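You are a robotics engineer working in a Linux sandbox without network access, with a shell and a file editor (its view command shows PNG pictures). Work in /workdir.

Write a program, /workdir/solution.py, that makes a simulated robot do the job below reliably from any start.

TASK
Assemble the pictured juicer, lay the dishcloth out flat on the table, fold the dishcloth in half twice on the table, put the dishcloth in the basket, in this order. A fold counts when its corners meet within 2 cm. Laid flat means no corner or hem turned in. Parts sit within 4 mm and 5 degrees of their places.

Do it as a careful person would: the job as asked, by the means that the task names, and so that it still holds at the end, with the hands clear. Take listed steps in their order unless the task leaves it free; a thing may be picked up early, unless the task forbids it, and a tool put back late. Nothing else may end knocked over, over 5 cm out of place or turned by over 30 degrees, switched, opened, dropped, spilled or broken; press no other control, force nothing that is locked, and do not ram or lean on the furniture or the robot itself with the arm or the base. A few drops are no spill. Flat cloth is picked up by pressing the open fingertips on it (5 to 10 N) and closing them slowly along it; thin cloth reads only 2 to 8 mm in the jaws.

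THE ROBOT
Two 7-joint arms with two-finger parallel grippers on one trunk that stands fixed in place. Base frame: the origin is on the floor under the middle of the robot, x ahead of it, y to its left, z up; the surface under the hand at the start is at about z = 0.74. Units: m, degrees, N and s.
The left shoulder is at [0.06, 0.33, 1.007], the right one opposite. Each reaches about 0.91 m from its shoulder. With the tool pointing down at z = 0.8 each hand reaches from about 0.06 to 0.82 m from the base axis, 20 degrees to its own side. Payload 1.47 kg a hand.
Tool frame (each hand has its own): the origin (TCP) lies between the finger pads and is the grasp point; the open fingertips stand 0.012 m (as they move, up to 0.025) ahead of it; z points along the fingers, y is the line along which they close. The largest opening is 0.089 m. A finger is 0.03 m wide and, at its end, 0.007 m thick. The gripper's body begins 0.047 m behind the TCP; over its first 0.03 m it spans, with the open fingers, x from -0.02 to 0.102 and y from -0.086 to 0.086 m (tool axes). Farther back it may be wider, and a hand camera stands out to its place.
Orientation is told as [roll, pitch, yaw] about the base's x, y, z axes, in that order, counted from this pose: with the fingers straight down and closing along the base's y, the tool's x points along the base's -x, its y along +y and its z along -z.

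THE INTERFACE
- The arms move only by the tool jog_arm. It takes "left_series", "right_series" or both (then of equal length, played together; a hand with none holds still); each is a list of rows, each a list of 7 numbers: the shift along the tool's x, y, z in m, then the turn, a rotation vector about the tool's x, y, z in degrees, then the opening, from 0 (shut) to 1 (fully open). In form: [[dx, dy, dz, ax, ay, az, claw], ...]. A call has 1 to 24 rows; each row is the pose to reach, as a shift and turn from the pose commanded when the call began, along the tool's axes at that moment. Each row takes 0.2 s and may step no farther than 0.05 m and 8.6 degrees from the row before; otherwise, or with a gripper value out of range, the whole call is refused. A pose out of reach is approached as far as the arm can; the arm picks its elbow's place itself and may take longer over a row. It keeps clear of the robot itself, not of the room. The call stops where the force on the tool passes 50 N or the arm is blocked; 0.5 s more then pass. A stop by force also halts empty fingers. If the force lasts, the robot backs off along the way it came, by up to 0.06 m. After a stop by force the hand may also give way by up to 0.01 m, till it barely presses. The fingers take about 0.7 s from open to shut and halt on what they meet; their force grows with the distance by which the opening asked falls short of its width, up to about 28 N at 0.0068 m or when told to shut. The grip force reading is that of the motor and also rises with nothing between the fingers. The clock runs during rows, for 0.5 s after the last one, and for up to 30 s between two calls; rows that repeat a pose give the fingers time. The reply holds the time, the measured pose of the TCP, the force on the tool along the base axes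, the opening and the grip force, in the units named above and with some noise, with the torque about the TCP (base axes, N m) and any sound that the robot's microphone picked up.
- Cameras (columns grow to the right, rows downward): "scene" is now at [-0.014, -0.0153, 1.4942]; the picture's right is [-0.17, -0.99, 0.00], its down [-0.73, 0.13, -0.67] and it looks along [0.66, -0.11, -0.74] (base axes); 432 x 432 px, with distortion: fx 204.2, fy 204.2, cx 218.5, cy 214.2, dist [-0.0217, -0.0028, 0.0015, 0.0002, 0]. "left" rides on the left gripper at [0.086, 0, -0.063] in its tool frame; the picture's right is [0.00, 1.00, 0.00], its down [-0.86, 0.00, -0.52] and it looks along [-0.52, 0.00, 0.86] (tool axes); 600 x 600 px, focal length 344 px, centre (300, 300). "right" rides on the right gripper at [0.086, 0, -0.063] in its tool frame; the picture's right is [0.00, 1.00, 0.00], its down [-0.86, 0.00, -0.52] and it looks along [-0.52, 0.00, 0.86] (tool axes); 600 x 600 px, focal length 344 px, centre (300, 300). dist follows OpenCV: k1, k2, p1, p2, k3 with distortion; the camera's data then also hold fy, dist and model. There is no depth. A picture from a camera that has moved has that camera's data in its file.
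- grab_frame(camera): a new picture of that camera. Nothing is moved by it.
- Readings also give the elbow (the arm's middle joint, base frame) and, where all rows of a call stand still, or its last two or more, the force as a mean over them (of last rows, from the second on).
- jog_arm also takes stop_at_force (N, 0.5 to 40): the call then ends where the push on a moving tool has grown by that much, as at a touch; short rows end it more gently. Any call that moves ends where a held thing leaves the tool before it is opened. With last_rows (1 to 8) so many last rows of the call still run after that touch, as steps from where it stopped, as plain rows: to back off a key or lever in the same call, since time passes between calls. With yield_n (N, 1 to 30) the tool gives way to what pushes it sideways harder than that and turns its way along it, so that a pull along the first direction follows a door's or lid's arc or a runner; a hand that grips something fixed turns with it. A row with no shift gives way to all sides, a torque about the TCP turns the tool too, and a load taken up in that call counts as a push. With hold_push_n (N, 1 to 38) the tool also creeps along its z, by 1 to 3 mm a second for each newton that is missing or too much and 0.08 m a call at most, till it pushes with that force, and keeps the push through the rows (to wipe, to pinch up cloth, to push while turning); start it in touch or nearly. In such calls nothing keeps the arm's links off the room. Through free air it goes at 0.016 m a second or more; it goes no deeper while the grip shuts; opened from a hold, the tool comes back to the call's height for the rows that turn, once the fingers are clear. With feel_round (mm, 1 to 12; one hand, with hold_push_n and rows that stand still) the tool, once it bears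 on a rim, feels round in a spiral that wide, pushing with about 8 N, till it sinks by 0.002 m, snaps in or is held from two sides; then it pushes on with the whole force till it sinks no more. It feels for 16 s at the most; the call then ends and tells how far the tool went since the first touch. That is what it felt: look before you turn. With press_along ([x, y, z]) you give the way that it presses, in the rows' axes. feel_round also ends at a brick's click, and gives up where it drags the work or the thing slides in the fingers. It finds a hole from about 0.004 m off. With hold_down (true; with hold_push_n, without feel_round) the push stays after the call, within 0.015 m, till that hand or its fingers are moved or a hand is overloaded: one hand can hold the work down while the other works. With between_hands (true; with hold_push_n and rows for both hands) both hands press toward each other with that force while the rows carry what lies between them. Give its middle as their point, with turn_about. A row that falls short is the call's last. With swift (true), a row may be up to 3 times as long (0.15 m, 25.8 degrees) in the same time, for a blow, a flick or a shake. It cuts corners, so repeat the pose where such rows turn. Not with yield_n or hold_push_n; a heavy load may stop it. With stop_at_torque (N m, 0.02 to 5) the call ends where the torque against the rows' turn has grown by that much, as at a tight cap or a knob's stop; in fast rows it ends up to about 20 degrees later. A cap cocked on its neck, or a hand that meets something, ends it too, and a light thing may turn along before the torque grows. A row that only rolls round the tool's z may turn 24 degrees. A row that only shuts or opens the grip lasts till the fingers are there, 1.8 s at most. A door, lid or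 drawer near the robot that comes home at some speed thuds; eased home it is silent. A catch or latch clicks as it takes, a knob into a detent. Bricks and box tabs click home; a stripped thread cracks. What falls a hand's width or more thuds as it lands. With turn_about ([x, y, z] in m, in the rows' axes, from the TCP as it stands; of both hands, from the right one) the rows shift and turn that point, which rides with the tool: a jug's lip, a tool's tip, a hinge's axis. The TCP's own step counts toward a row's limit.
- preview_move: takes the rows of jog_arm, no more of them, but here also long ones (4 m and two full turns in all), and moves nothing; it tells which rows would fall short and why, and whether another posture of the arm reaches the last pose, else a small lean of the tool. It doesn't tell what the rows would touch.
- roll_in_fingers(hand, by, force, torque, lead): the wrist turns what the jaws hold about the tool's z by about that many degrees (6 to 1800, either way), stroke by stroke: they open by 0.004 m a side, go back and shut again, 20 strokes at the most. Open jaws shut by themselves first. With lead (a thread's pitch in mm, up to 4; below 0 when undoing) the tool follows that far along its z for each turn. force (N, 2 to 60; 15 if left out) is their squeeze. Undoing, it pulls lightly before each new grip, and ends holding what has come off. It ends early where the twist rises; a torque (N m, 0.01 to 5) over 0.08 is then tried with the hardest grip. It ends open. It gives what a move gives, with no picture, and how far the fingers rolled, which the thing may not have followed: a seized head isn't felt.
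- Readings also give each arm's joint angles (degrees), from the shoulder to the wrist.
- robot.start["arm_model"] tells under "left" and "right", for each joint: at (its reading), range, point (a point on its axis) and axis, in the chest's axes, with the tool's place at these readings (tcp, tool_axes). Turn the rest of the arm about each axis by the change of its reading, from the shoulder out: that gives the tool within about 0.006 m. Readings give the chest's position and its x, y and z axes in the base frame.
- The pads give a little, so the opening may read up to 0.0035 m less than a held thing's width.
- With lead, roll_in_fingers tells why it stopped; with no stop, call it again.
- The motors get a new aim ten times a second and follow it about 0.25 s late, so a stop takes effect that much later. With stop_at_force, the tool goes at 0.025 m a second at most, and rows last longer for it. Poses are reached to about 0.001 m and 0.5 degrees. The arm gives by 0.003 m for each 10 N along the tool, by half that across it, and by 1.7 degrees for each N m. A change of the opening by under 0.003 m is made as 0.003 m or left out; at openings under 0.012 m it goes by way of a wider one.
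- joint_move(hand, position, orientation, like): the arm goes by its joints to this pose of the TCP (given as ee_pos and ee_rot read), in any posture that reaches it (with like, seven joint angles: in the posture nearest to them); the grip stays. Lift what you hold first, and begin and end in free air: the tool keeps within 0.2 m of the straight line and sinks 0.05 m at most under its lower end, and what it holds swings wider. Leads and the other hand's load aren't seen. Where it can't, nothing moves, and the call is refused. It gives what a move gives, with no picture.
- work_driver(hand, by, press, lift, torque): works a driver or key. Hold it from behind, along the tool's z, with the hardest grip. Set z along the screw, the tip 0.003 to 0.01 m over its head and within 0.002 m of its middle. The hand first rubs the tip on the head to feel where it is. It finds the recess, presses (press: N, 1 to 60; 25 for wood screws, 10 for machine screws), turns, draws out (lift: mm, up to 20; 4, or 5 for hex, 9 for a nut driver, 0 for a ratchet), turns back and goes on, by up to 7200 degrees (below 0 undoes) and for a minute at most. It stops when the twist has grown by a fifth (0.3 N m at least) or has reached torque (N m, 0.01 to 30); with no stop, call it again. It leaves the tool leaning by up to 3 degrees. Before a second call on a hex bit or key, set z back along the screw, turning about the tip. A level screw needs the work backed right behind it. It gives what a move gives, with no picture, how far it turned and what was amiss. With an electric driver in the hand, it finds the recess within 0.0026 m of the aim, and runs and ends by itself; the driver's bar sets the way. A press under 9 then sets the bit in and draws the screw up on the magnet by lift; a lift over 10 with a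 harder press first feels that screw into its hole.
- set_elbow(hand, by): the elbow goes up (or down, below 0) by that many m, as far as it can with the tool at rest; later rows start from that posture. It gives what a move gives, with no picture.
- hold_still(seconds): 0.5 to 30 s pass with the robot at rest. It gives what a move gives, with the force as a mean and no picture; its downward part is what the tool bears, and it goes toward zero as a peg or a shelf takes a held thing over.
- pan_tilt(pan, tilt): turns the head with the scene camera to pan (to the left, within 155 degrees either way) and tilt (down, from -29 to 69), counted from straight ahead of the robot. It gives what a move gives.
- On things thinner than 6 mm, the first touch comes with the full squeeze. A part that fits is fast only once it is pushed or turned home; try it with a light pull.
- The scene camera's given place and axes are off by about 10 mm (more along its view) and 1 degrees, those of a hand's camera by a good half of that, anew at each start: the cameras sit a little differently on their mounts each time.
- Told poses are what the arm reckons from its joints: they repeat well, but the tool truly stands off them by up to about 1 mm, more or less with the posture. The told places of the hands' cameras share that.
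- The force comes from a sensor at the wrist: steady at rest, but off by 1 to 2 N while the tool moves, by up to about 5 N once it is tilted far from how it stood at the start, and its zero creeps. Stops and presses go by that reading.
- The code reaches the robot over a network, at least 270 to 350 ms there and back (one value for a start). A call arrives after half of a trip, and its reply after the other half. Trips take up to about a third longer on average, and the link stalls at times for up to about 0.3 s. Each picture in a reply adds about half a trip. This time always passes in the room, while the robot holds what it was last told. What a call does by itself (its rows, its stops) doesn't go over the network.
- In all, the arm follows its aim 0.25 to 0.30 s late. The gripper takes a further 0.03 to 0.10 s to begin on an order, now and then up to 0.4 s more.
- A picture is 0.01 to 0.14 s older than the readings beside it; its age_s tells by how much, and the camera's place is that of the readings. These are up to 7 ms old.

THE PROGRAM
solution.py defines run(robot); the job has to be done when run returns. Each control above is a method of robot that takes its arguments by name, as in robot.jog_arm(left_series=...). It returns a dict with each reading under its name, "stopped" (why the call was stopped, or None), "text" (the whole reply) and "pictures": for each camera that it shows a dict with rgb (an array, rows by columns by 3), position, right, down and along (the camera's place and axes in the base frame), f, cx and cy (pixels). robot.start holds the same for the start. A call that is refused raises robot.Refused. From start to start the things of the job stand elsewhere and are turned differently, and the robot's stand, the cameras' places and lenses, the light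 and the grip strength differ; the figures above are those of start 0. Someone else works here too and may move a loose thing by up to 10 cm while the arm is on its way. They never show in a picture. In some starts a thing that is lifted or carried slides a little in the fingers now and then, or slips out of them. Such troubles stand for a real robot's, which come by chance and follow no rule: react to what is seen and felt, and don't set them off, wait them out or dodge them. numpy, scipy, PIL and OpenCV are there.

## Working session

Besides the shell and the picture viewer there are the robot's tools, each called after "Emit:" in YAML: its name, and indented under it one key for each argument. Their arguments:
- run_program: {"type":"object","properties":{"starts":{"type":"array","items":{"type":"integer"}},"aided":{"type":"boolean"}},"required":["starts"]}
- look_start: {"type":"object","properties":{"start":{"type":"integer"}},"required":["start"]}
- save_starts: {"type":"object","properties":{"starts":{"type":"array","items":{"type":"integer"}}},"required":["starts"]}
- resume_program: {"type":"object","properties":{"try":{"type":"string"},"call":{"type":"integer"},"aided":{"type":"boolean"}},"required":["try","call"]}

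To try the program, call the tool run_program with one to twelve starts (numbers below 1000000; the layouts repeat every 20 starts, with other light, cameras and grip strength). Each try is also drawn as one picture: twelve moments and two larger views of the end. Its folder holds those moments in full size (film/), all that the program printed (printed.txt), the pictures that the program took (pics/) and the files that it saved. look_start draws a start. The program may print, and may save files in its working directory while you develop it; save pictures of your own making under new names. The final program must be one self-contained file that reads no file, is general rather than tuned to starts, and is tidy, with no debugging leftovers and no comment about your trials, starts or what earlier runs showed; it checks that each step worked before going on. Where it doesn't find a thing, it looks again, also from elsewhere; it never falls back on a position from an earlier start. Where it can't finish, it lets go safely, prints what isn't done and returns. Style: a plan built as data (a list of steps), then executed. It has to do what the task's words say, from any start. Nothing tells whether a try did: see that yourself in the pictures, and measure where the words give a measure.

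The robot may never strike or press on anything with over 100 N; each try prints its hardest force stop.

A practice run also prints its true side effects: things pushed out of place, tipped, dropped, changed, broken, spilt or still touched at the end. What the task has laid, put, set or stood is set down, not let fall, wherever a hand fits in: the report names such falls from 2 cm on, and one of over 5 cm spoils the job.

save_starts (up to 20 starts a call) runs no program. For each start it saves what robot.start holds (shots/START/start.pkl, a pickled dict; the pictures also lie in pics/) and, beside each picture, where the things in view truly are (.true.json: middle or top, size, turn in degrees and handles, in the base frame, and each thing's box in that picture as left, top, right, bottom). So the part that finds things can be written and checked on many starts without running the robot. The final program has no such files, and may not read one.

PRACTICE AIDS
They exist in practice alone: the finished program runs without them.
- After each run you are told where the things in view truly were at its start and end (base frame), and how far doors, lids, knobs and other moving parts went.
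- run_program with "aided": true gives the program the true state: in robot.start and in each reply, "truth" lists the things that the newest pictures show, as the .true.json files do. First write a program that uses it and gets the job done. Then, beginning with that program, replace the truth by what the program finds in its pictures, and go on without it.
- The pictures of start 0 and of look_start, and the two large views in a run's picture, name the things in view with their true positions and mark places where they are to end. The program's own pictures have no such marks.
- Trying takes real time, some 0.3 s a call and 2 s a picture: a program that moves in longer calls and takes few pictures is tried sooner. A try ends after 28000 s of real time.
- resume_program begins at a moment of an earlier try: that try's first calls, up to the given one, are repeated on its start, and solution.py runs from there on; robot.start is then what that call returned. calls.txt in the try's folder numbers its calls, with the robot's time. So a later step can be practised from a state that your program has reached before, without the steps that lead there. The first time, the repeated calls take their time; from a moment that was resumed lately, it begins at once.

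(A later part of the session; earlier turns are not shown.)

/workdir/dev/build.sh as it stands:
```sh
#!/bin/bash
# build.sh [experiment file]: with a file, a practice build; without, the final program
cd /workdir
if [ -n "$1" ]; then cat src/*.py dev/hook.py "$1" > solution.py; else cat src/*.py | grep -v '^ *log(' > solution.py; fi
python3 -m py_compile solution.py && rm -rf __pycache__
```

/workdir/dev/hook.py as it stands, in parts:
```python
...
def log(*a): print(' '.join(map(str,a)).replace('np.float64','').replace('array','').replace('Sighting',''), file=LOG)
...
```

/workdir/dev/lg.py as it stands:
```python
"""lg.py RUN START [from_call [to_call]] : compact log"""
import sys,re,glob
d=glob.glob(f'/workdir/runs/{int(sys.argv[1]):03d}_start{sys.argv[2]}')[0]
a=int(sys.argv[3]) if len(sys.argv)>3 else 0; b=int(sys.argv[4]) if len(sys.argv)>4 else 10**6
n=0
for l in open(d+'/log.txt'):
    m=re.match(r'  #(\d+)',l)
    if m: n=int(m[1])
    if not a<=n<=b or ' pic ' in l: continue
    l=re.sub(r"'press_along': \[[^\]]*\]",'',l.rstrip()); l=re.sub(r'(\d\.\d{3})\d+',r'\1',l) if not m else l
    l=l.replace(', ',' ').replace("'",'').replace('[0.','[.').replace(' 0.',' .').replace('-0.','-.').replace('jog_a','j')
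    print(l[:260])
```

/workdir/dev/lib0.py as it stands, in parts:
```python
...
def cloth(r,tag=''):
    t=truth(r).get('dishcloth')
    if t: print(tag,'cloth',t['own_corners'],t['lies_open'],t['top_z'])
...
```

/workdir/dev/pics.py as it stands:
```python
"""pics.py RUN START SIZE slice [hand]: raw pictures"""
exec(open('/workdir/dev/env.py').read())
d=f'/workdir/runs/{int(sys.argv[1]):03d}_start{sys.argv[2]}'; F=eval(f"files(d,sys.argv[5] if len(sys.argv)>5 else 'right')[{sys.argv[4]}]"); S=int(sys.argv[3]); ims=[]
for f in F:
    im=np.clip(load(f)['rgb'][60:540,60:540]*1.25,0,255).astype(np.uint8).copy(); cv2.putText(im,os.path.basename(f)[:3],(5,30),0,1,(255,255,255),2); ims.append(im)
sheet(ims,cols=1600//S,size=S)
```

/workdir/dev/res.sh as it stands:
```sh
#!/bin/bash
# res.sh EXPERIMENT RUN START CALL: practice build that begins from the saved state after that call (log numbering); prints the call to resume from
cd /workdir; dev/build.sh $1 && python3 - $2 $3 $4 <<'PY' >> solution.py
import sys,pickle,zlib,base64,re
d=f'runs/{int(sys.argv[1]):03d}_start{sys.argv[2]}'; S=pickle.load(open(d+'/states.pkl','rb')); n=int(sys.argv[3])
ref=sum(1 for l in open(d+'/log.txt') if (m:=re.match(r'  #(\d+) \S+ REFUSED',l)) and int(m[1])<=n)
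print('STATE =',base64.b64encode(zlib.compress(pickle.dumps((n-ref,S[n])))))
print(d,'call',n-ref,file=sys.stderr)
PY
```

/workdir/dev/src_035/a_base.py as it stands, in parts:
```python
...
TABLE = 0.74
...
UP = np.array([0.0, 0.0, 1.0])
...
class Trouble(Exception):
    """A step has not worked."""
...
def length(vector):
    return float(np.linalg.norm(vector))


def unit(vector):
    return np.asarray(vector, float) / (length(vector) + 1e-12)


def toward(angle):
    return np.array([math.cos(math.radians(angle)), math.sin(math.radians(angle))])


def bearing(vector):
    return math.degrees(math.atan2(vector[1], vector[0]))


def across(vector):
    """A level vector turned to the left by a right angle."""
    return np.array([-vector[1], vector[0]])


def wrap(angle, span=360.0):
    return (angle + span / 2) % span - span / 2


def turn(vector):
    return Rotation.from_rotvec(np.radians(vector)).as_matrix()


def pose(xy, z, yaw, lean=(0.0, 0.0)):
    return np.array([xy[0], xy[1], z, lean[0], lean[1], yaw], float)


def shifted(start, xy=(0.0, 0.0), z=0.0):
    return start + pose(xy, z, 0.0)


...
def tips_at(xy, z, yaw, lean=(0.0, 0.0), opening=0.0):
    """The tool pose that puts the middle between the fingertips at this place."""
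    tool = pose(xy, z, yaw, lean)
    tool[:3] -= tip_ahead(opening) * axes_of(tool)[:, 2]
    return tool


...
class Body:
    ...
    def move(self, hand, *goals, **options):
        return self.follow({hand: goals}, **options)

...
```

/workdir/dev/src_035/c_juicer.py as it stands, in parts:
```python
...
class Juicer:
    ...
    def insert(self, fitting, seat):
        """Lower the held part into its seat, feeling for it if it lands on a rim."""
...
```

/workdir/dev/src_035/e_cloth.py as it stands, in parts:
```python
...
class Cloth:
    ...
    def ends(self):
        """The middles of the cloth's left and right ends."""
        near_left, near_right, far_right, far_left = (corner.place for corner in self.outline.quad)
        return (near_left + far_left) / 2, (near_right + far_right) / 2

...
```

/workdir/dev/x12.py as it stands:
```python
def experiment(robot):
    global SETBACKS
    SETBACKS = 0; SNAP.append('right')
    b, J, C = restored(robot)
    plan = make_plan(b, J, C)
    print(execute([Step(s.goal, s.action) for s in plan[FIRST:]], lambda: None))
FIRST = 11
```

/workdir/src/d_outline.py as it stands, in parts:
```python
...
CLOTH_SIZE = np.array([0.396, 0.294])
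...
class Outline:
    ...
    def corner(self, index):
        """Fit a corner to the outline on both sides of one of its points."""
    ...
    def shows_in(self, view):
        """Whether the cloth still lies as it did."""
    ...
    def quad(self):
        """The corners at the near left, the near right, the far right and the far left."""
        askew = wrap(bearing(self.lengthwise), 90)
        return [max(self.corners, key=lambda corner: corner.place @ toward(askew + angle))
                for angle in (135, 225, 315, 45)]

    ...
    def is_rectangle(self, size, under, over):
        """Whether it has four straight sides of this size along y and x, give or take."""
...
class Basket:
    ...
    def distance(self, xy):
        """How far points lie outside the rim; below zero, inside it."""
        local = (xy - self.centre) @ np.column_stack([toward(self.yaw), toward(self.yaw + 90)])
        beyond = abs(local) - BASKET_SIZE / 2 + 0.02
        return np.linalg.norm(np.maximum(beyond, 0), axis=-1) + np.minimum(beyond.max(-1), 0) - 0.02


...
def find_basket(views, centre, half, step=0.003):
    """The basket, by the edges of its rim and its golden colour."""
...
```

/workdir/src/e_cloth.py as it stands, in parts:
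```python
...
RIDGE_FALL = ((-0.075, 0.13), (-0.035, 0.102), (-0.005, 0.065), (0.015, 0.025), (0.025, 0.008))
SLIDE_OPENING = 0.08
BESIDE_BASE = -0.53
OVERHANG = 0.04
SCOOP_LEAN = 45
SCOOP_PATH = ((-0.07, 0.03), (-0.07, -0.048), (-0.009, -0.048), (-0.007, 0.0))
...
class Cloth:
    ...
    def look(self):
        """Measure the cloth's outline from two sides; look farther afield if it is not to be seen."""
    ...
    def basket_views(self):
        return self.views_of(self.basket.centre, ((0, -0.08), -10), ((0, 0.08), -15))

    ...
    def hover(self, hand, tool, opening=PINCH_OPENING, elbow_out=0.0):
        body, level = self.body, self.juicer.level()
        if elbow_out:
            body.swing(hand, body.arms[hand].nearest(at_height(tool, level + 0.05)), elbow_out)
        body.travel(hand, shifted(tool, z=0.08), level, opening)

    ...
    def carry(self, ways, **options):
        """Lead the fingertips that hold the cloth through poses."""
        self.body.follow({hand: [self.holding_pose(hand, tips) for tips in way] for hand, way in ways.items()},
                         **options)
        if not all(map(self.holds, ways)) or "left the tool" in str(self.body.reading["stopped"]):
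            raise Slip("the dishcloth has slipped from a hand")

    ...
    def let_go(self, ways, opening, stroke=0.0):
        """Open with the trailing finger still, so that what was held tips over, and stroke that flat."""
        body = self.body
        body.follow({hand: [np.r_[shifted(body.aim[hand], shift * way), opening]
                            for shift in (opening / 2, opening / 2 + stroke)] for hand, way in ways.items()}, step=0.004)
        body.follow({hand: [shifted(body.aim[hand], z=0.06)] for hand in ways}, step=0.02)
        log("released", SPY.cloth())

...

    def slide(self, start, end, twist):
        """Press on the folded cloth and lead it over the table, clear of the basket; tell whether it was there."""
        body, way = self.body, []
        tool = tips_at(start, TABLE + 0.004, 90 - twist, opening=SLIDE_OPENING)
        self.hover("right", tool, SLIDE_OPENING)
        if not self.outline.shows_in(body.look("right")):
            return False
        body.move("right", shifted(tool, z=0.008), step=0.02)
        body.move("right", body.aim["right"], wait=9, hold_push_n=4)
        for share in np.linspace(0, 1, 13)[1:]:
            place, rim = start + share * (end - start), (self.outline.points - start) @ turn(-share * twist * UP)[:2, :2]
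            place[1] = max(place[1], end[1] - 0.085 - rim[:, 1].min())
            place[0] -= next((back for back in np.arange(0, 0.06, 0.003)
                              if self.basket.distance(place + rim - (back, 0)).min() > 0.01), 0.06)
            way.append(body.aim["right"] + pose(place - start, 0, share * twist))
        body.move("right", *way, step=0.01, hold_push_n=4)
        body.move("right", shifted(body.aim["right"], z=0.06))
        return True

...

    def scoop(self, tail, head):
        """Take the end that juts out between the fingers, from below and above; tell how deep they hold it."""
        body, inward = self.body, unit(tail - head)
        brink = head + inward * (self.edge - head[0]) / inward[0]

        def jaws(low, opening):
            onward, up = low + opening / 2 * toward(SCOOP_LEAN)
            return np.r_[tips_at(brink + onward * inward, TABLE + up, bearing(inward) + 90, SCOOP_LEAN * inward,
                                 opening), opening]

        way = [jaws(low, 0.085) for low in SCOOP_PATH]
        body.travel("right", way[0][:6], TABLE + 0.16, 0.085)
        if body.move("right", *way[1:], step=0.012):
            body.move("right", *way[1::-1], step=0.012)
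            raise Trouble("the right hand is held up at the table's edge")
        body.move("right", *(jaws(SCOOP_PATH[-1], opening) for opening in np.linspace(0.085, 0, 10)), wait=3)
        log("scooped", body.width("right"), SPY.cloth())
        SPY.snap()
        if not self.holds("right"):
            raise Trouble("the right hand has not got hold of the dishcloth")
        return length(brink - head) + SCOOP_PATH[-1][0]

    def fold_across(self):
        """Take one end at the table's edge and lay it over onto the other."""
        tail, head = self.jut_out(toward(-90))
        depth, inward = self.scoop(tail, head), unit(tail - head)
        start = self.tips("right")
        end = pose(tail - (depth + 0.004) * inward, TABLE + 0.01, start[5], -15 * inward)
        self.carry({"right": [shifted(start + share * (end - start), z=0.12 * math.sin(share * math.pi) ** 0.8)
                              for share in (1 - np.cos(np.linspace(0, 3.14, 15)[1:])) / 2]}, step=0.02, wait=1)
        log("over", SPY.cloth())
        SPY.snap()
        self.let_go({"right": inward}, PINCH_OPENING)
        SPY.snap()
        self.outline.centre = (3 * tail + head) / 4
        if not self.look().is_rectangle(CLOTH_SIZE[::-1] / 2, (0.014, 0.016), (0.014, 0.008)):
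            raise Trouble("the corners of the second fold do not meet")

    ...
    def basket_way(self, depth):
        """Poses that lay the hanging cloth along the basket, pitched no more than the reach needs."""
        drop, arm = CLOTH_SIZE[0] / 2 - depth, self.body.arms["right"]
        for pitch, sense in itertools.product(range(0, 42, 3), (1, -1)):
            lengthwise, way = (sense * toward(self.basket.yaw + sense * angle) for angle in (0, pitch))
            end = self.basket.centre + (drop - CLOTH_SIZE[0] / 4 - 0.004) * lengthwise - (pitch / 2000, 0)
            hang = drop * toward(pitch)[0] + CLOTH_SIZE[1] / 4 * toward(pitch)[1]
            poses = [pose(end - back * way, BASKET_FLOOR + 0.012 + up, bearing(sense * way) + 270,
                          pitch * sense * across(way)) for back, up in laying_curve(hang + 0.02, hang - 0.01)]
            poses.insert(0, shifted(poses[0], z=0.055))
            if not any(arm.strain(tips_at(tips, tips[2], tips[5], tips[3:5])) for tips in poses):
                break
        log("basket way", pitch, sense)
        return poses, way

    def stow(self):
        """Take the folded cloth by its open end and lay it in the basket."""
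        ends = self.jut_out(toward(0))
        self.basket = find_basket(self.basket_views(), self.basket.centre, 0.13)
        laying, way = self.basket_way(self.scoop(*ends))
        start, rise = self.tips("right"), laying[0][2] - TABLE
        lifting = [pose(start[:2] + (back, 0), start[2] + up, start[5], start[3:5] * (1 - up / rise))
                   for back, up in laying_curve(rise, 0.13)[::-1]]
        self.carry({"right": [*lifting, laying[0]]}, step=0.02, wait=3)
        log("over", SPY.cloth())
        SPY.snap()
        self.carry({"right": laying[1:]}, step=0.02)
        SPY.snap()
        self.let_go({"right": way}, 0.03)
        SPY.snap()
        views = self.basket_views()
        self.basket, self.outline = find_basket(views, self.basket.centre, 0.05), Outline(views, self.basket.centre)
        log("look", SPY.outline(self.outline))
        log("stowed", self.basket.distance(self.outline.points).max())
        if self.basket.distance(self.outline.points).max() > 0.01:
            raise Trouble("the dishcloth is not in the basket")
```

Emit:
resume_program:
  try: "runs/035_start45"
  call: 96
  aided: true

```text
start 45: the program ran to its end; ended at 342 s after 51 calls; force stops 0; side effects: none; picture: runs/044_start45/film.png
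truly, at the start (base frame, m): juicer stand middle [0.329, 0.007, 0.754], turned 159.0 degrees; juice cup middle [0.483, 0.385, 0.781], turned 10.0 degrees; pip strainer middle [0.296, 0.394, 0.757], turned -15.0 degrees; pulp sieve middle [0.526, 0.059, 0.753], turned 56.0 degrees; lemon cone middle [0.37, 0.26, 0.771], turned -90.0 degrees; dust dome middle [0.487, 0.24, 0.778], turned -90.0 degrees; lime cone middle [0.31, 0.212, 0.761], turned -90.0 degrees; dome grip middle [0.275, 0.276, 0.755], turned -90.0 degrees; dishcloth middle [0.371, -0.365, 0.751], its own corners [[0.5, -0.371, 0.741], [0.404, -0.5, 0.741], [0.272, -0.328, 0.747], [0.355, -0.192, 0.741]], 45% lying open; table top [0.585, 0.215, 0.74], turned 90.0 degrees; linen tray top [0.793, -0.354, 0.745], turned -73.0 degrees; draining tray middle [0.395, 0.312, 0.746], turned -90.0 degrees; leaflet middle [0.714, 0.083, 0.873], turned -91.0 degrees
truly, at the end (base frame, m): juicer stand middle [0.329, 0.007, 0.754], turned 159.0 degrees; juice cup middle [0.483, 0.385, 0.781], turned 10.0 degrees; pip strainer middle [0.296, 0.394, 0.757], turned -15.0 degrees; pulp sieve middle [0.526, 0.059, 0.753], turned 56.0 degrees; lemon cone middle [0.37, 0.26, 0.771], turned -90.0 degrees; dust dome middle [0.487, 0.24, 0.778], turned -90.0 degrees; lime cone middle [0.31, 0.212, 0.761], turned -90.0 degrees; dome grip middle [0.275, 0.276, 0.755], turned -90.0 degrees; dishcloth middle [0.346, -0.537, 0.743], its own corners [[0.527, -0.443, 0.745], [0.149, -0.531, 0.734], [0.152, -0.534, 0.724], [0.524, -0.443, 0.741]], 48% lying open; table top [0.585, 0.215, 0.74], turned 90.0 degrees; linen tray top [0.793, -0.354, 0.745], turned -73.0 degrees
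```

```bash
cd /workdir; python3 dev/lg.py 44 45 | grep -v '^  #.*w0.0[0-9]*$' | cut -c1-250 | tail -30; python3 dev/lg.py 43 45 118 130 | cut -c1-200
```

```text
shows 178 1.0
pinched [(right .002) (left .002)] (CLOTH [[.231 -.117 .744] [.237 -.512 .75] [.491 -.512 .741] [.489 -.116 .744]] .88 .764)
ridge (CLOTH [[.226 -.119 .757] [.232 -.512 .761] [.255 -.515 .757] [.254 -.121 .754]] .1 .9)
ridge (CLOTH [[.258 -.121 .745] [.267 -.507 .753] [.268 -.51 .741] [.259 -.123 .741]] .49 .762)
released (CLOTH [[.258 -.121 .745] [.267 -.507 .753] [.268 -.51 .741] [.259 -.123 .741]] .52 .753)
look (OUT area .058 whole 1 size .395 .152 [(0.267 -.51 .88) (0.412 -.511 .74) (0.404 -.118 .81) (0.257 -.124 .85)] (CLOTH [[.258 -.121 .745] [.267 -.507 .753] [.268 -.51 .741] [.259 -.123 .741]] .52 .753))
rect [-.009 -.002 -.002 -.000] -.006 .003 [(0.85) (0.88) (0.74) (0.81)]
pressed [[196 75 5] [-190 76 13] [-193 75 1] [194 74 1]]
at .22 -.42 181.477 [[199 74 5] [-183 80 13] [-186 80 1] [196 73 1]]
at .22 -.42 165 [[189 86 5] [-199 39 10] [-201 36 1] [186 85 1]]
at .22 -.42 150 [[188 86 5] [-195 21 10] [-198 19 1] [186 86 1]]
at .22 -.42 135 [[188 88 5] [-193 15 9] [-195 11 1] [185 88 1]]
at .22 -.42 120 [[187 88 5] [-192 11 9] [-194 7 1] [184 87 1]]
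at .22 -.42 105 [[187 89 5] [-193 7 9] [-194 3 1] [184 88 1]]
at .22 -.42 90 [[186 89 5] [-192 3 9] [-193 0 1] [184 89 1]]
at .22 -.53 90 [[190 87 5] [-187 77 12] [-190 77 1] [187 86 1]]
at .165 -.53 90 [[198 76 5] [-155 79 12] [-158 79 1] [196 76 1]]
at .22 -.53 90 [[191 76 5] [-196 69 12] [-200 68 1] [189 76 1]]
at .22 -.5 120 [[201 57 5] [-173 92 12] [-176 93 1] [198 58 1]]
at .22 -.5 150 [[201 56 4] [-161 102 11] [-165 103 1] [200 56 1]]
at .22 -.5 180 [[202 55 4] [-155 107 12] [-158 108 1] [200 55 1]]
at .15 -.5 180 [[201 58 5] [-193 45 11] [-196 44 1] [199 58 1]]
at .15 -.53 165 [[197 78 5] [-186 12 11] [-188 11 1] [194 78 1]]
at .15 -.53 150 [[188 87 5] [-188 -2 10] [-191 -4 1] [186 86 1]]
at .15 -.53 135 [[187 87 5] [-188 -1 10] [-190 -4 1] [185 87 1]]
at .15 -.53 120 [[186 89 5] [-188 -2 10] [-191 -4 1] [184 88 1]]
at .15 -.53 105 [[187 88 5] [-188 -2 9] [-190 -4 -4] [185 87 1]]
at .15 -.53 90 [[187 88 5] [-188 -1 -4] [-186 -4 -15] [185 88 1]]
look (OUT area .053 whole 1 size .379 .172 [(0.216 -.661 .65) (0.537 -.588 .8) (0.526 -.443 .86) (0.269 -.471 .07) (0.157 -.528 .47)] (CLOTH [[.527 -.443 .745] [.149 -.531 .734] [.152 -.534 .724] [.524 -.443 .741]] .48 .766))
wall 260 sim 341.6
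shows 238 1.0
  #119 293.6 j 4  r [.3396 -.3135 .7673] [.0 -.1 -179.0] F[.2 .0 -.2] w0.0796
  #120 296.5 j 10 {hold_push_n: 4} r [.3399 -.3134 .7581] [.0 .0 -179.0] F[-.45 -.21 2.25] w0.0804
  #121 302.2 j 24 {hold_push_n: 4} r [.3445 -.5296 .7584] [-.3 -.2 90.1] F[.4 1.2 3.3] w0.0801
  #122 303.5 j 2  r [.3435 -.5297 .8172] [.0 -.1 90.2] F[.4 -.2 .0] w0.0796
  #123 306.0 j 8  r [.3437 -.5302 1.0998] [.0 .0 90.1] F[.1 -.4 -.5] w0.0796
  #124 309.4 joint 0  r [.2985 -.6103 1.0998] [.0 15.9 -180.0] F[.3 -.1 -.1] w0.0796
  #125 311.1 j 3  r [.2986 -.6103 1.0999] [.0 15.9 180.0] F[.31 -.14 .11] w0.0887
  #127 314.3 joint 0  r [.3946 -.4504 1.0712] [.1 .2 179.8] F[.4 -.1 -.3] w0.0887
look (OUT area .054 whole 1 size .379 .166 [(0.201 -.638 .74) (0.544 -.591 .86) (0.533 -.446 .85) (0.278 -.46 .07) (0.16 -.497 .52)] (CLOTH [[.535 -.446 .745] [.153 -.501 .736] [.155 -.505 .725] [.533
jut [ .345  -.533] [ .344 -.53 ] -5.776 .391 .371
  #129 320.2 j 21  r [.1381 -.5546 .8096] [-45.2 -.2 95.8] F[.4 -.3 -.2] w0.0857
  #130 324.7 j 18  r [.2009 -.548 .7785] [-44.8 -.2 95.8] F[.1 -.1 .1] w0.0857
```

```bash
cd /workdir; cat > dev/ed.py <<'E'
class Ed:
    def __init__(s,f): s.f='/workdir/'+f; s.s=open(s.f).read()
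    def between(s,a,b):
        assert s.s.count(a)==1,(s.s.count(a),a); i=s.s.index(a); return s.s[i:s.s.index(b,i)] if b else s.s[i:]
    def rep(s,old,new):
        assert s.s.count(old)==1,(s.s.count(old),old[:70]); s.s=s.s.replace(old,new); open(s.f,'w').write(s.s)
    def cut(s,a,b,new): s.rep(s.between(a,b),new)
E
python3 - <<'E'
exec(open('dev/ed.py').read()); e=Ed('src/e_cloth.py')
e.rep('SLIDE_OPENING = 0.08\n','SLIDE_OPENING = 0.05\nSLIDE_INSET = 0.095\n')
e.rep('OVERHANG = 0.04\n','OVERHANG = 0.036\n')
e.cut('    def slide(self','    def scoop(','''    def slide(self, end, way, goal, goal_way):
        """Press on the folded cloth behind an end that points some way, and lead that end to a goal."""
        body, path = self.body, []
        start, stop = end - SLIDE_INSET * way, goal - SLIDE_INSET * goal_way
        twist = wrap(bearing(goal_way) - bearing(way))
        tool = tips_at(start, TABLE + 0.004, 90 - twist, opening=SLIDE_OPENING)
        self.hover("right", tool, SLIDE_OPENING)
        if not self.outline.shows_in(body.look("right")):
            raise Trouble("the dishcloth has moved")
        body.move("right", shifted(tool, z=0.008), step=0.02)
        body.move("right", body.aim["right"], wait=9, hold_push_n=4)
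        for share in np.linspace(0, 1, 9)[1:]:
            place = start + share * (stop - start)
            rim = place + (self.outline.points - start) @ turn(-share * twist * UP)[:2, :2]
            back = sum(self.basket.distance(rim - (each, 0)).min() < 0.003 for each in np.arange(10) * 0.003) * 0.003
            path.append(body.aim["right"] + pose(place - start - (back, 0), 0, share * twist))
        body.move("right", *path, step=0.012, hold_push_n=4)
        body.move("right", shifted(body.aim["right"], z=0.06))
        log("slid", SPY.cloth())

    def jut_out(self):
        """Turn the strip until its right end juts over the table's edge beside the base; tell where its ends are."""
        tail, head = self.outline.ends(toward(-90))
        long, goal = length(head - tail), np.array([self.edge - OVERHANG, BESIDE_BASE])
        self.slide(head, unit(head - tail), goal - (0.012, 0), toward(180))
        self.outline.centre = goal + (long / 2, 0.03)
        for attempt in range(3):
            far_right, far_left = (corner.place for corner in self.look().quad[2:])
            if attempt and self.outline.is_rectangle((CLOTH_SIZE[1] / 2, long), (0.016, 0.035), 0.012):
                tail, head = self.outline.ends(toward(180))
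                head = tail + long * unit(head - tail)
                log("jut", tail, head, goal, long)
                if abs(head[0] - goal[0]) < 0.01 and abs(head[1] - goal[1]) < 0.02:
                    return tail, head
            self.slide((far_left + far_right) / 2, across(unit(far_right - far_left)), goal + (long, 0), toward(0))
        raise Trouble("the dishcloth does not lie straight at the table's edge")

''')
e.rep('tail, head = self.jut_out(toward(-90))','tail, head = self.jut_out()')
e.rep('''            poses.insert(0, shifted(poses[0], z=0.055))
''','''            poses[:1] = [shifted(poses[0], -0.06 * way, up) for up in (0.06, 0.01)]
''')
e.cut('    def stow(self):','        start, rise','''    def stow(self):
        """Take the folded cloth by its creased end and lay it in the basket, trailing it over the rim."""
        self.basket = find_basket(self.basket_views(), self.basket.centre, 0.13)
        (tail, head), goal = self.outline.ends(toward(180)), np.array([self.edge - OVERHANG, BESIDE_BASE])
        self.slide(head, unit(head - tail), goal, toward(180))
        laying, way = self.basket_way(self.scoop(goal + toward(0), goal))
''')
e.rep('''self.carry({"right": laying[1:]}, step=0.02)''','''self.carry({"right": laying[1:]}, step=0.03)''')
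e.rep('self.let_go({"right": way}, 0.03)','self.let_go({"right": way}, 0.03, 0.01)')
E
dev/res.sh dev/x12.py 35 45 96
```

```text
runs/035_start45 call 96
```

Emit:
resume_program:
  try: "runs/035_start45"
  call: 96
  aided: true

```text
start 45: the program ran to its end; ended at 385 s after 65 calls; force stops 0; side effects: none; picture: runs/045_start45/film.png
truly, at the start (base frame, m): juicer stand middle [0.329, 0.007, 0.754], turned 159.0 degrees; juice cup middle [0.483, 0.385, 0.781], turned 10.0 degrees; pip strainer middle [0.296, 0.394, 0.757], turned -15.0 degrees; pulp sieve middle [0.526, 0.059, 0.753], turned 56.0 degrees; lemon cone middle [0.37, 0.26, 0.771], turned -90.0 degrees; dust dome middle [0.487, 0.24, 0.778], turned -90.0 degrees; lime cone middle [0.31, 0.212, 0.761], turned -90.0 degrees; dome grip middle [0.275, 0.276, 0.755], turned -90.0 degrees; dishcloth middle [0.371, -0.365, 0.751], its own corners [[0.5, -0.371, 0.741], [0.404, -0.5, 0.741], [0.272, -0.328, 0.747], [0.355, -0.192, 0.741]], 45% lying open; table top [0.585, 0.215, 0.74], turned 90.0 degrees; linen tray top [0.793, -0.354, 0.745], turned -73.0 degrees; draining tray middle [0.395, 0.312, 0.746], turned -90.0 degrees; leaflet middle [0.714, 0.083, 0.873], turned -91.0 degrees
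truly, at the end (base frame, m): juicer stand middle [0.329, 0.007, 0.754], turned 159.0 degrees; juice cup middle [0.483, 0.385, 0.781], turned 10.0 degrees; pip strainer middle [0.296, 0.394, 0.757], turned -15.0 degrees; pulp sieve middle [0.526, 0.059, 0.753], turned 56.0 degrees; lemon cone middle [0.37, 0.26, 0.771], turned -90.0 degrees; dust dome middle [0.487, 0.24, 0.778], turned -90.0 degrees; lime cone middle [0.31, 0.212, 0.761], turned -90.0 degrees; dome grip middle [0.275, 0.276, 0.755], turned -90.0 degrees; dishcloth middle [0.456, -0.523, 0.744], its own corners [[0.543, -0.454, 0.743], [0.557, -0.453, 0.743], [0.497, -0.465, 0.758], [0.54, -0.454, 0.741]], 26% lying open; table top [0.585, 0.215, 0.74], turned 90.0 degrees; linen tray top [0.793, -0.354, 0.745], turned -73.0 degrees; basket middle [0.793, -0.354, 0.76], turned -73.0 degrees
could not fold the dishcloth again: the corners of the second fold do not meet
['fold the dishcloth again', 'put the dishcloth in the basket', 'take the hands clear']
```

```bash
cd /workdir; python3 dev/lg.py 45 45 | grep -v '^  #.*w0.0[0-9]*$' | cut -c1-250 | tail -n +6;  python3 dev/pics.py 45 45 266 5:
```

```text
ridge (CLOTH [[.259 -.12 .745] [.266 -.506 .753] [.27 -.512 .741] [.26 -.124 .741]] .48 .762)
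released (CLOTH [[.257 -.125 .745] [.297 -.518 .752] [.303 -.523 .741] [.258 -.129 .741]] .51 .757)
look (OUT area .057 whole 1 size .399 .150 [(0.298 -.521 .72) (0.432 -.509 .61) (0.404 -.116 .83) (0.257 -.128 .86)] (CLOTH [[.257 -.125 .745] [.297 -.518 .752] [.303 -.523 .741] [.258 -.129 .741]] .51 .757))
rect [-.001 -.012 -.001  .    ] -.007 .001 [(0.86) (0.72) (0.61) (0.83)]
STEP fold the dishcloth again
shows 260 1.0
slid (CLOTH [[.44 -.327 .745] [.158 -.469 .707] [.17 -.475 .695] [.438 -.329 .741]] .45 .778)
look (OUT area .048 whole 1 size .377 .160 [(0.174 -.61 .38) (0.329 -.563 .05) (0.519 -.452 .88) (0.438 -.328 .89) (0.181 -.462 .72)] (CLOTH [[.44 -.327 .745] [.158 -.469 .707] [.172 -.475 .694] [.438 -.329 .741]] .44 .778))
shows 274 .974
slid (CLOTH [[.55 -.455 .745] [.161 -.46 .726] [.172 -.463 .711] [.547 -.455 .741]] .49 .746)
look (OUT area .054 whole 0 size .383 .149 [(0.179 -.602 .33) (0.183 -.604 .36) (0.55 -.602 .75) (0.55 -.455 .89) (0.179 -.46 .57)] (CLOTH [[.55 -.455 .745] [.161 -.46 .726] [.172 -.463 .711] [.547 -.455 .741]] .49 .746))
look (OUT area .054 whole 1 size .382 .149 [(0.18 -.603 .28) (0.183 -.605 .33) (0.55 -.601 .83) (0.548 -.455 .79) (0.179 -.46 .52)] (CLOTH [[.55 -.455 .745] [.161 -.46 .726] [.172 -.463 .711] [.547 -.455 .741]] .49 .746))
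rect [-.003 -.026 -.000 -.027] -.009 .003 [(0.52) (0.28) (0.83) (0.79)]
jut [ .550 -.526 ] [ .153 -.533] [ .152 -.53 ] .396
scooped .004 (CLOTH [[.541 -.454 .745] [.149 -.463 .748] [.165 -.481 .712] [.539 -.454 .741]] .49 .763)
over (CLOTH [[.544 -.454 .744] [.551 -.459 .765] [.492 -.469 .764] [.542 -.454 .741]] .24 .782)
released (CLOTH [[.543 -.454 .743] [.557 -.453 .743] [.497 -.465 .757] [.54 -.454 .741]] .26 .773)
look (OUT area .029 whole 1 size .203 .151 [(0.36 -.604 .6) (0.538 -.6 .31) (0.56 -.566 .12) (0.557 -.453 .71) (0.358 -.454 .73)] (CLOTH [[.543 -.454 .743] [.557 -.453 .743] [.497 -.465 .758] [.54 -.454 .741]] .26 .773))
rect [ .002 -.019  .001  .001] -.015 .001 [(0.73) (0.6) (0.31) (0.71)]
TROUBLE the corners of the second fold do not meet
wall 301 sim 384.8
```

View /workdir/v/m.png

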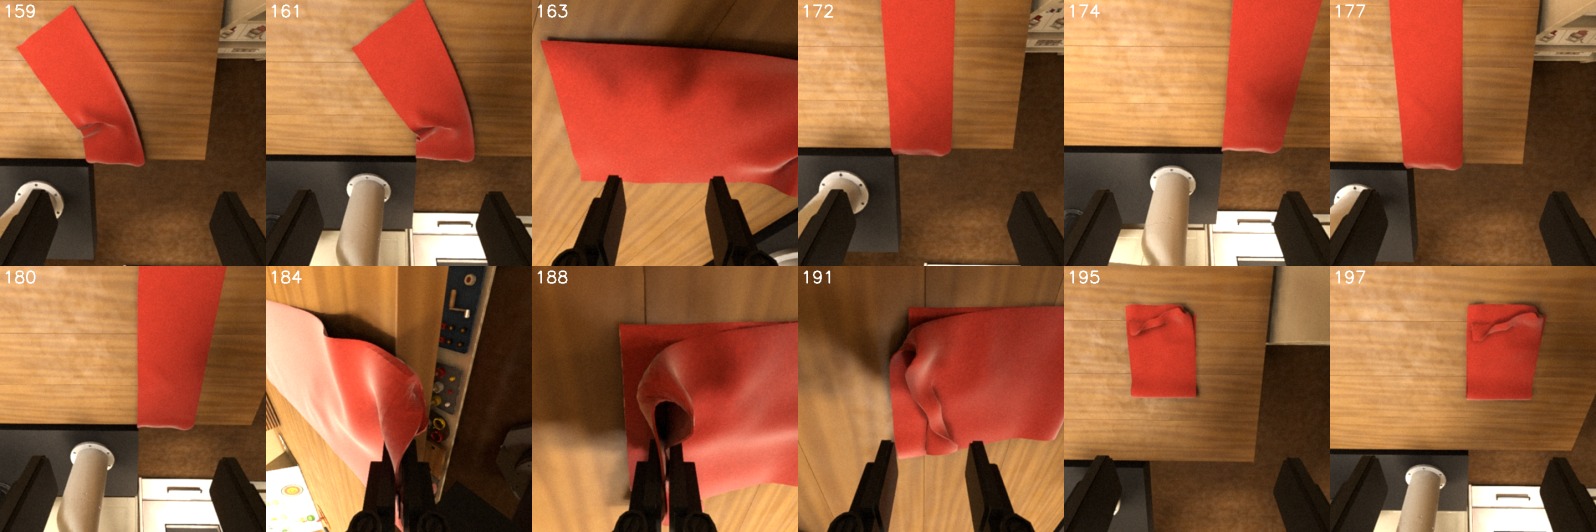

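```bash
cd /workdir; ls; wc -l src/*.py; cat dev/build.sh dev/res.sh dev/x12.py dev/x3.py
```

```text
dev
pics
runs
shots
solution.py
src
start0
v
  509 src/a_base.py
  166 src/b_parts.py
  315 src/c_juicer.py
  205 src/d_outline.py
  499 src/e_cloth.py
   56 src/f_plan.py
 1750 total
#!/bin/bash
# build.sh [experiment file]: with a file, a practice build; without, the final program
cd /workdir
if [ -n "$1" ]; then cat src/*.py dev/hook.py "$1" > solution.py; else cat src/*.py | grep -v '^ *log(' > solution.py; fi
python3 -m py_compile solution.py && rm -rf __pycache__
#!/bin/bash
# res.sh EXPERIMENT RUN START CALL: practice build that begins from the saved state after that call (log numbering); prints the call to resume from
cd /workdir; dev/build.sh $1 && python3 - $2 $3 $4 <<'PY' >> solution.py
import sys,pickle,zlib,base64,re
d=f'runs/{int(sys.argv[1]):03d}_start{sys.argv[2]}'; S=pickle.load(open(d+'/states.pkl','rb')); n=int(sys.argv[3])
ref=sum(1 for l in open(d+'/log.txt') if (m:=re.match(r'  #(\d+) \S+ REFUSED',l)) and int(m[1])<=n)
print('STATE =',base64.b64encode(zlib.compress(pickle.dumps((n-ref,S[n])))))
print(d,'call',n-ref,file=sys.stderr)
PY
def experiment(robot):
    global SETBACKS
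    SETBACKS = 0; SNAP.append('right')
    b, J, C = restored(robot)
    plan = make_plan(b, J, C)
    print(execute([Step(s.goal, s.action) for s in plan[FIRST:]], lambda: None))
FIRST = 11
def experiment(robot):
    global SETBACKS
    SETBACKS = 0; SNAP.append('right')
    b = Body(robot); J = real_juicer(robot, b); C = Cloth(b, J)
    shake = C.shake_out; rounds = []
    def limited(*a):
        rounds.append(1)
        if len(rounds) > 5: raise RuntimeError('rounds')
        shake(*a)
    C.shake_out = limited
    print(execute(make_plan(b, J, C)[9:], C.put_down), len(rounds))
```

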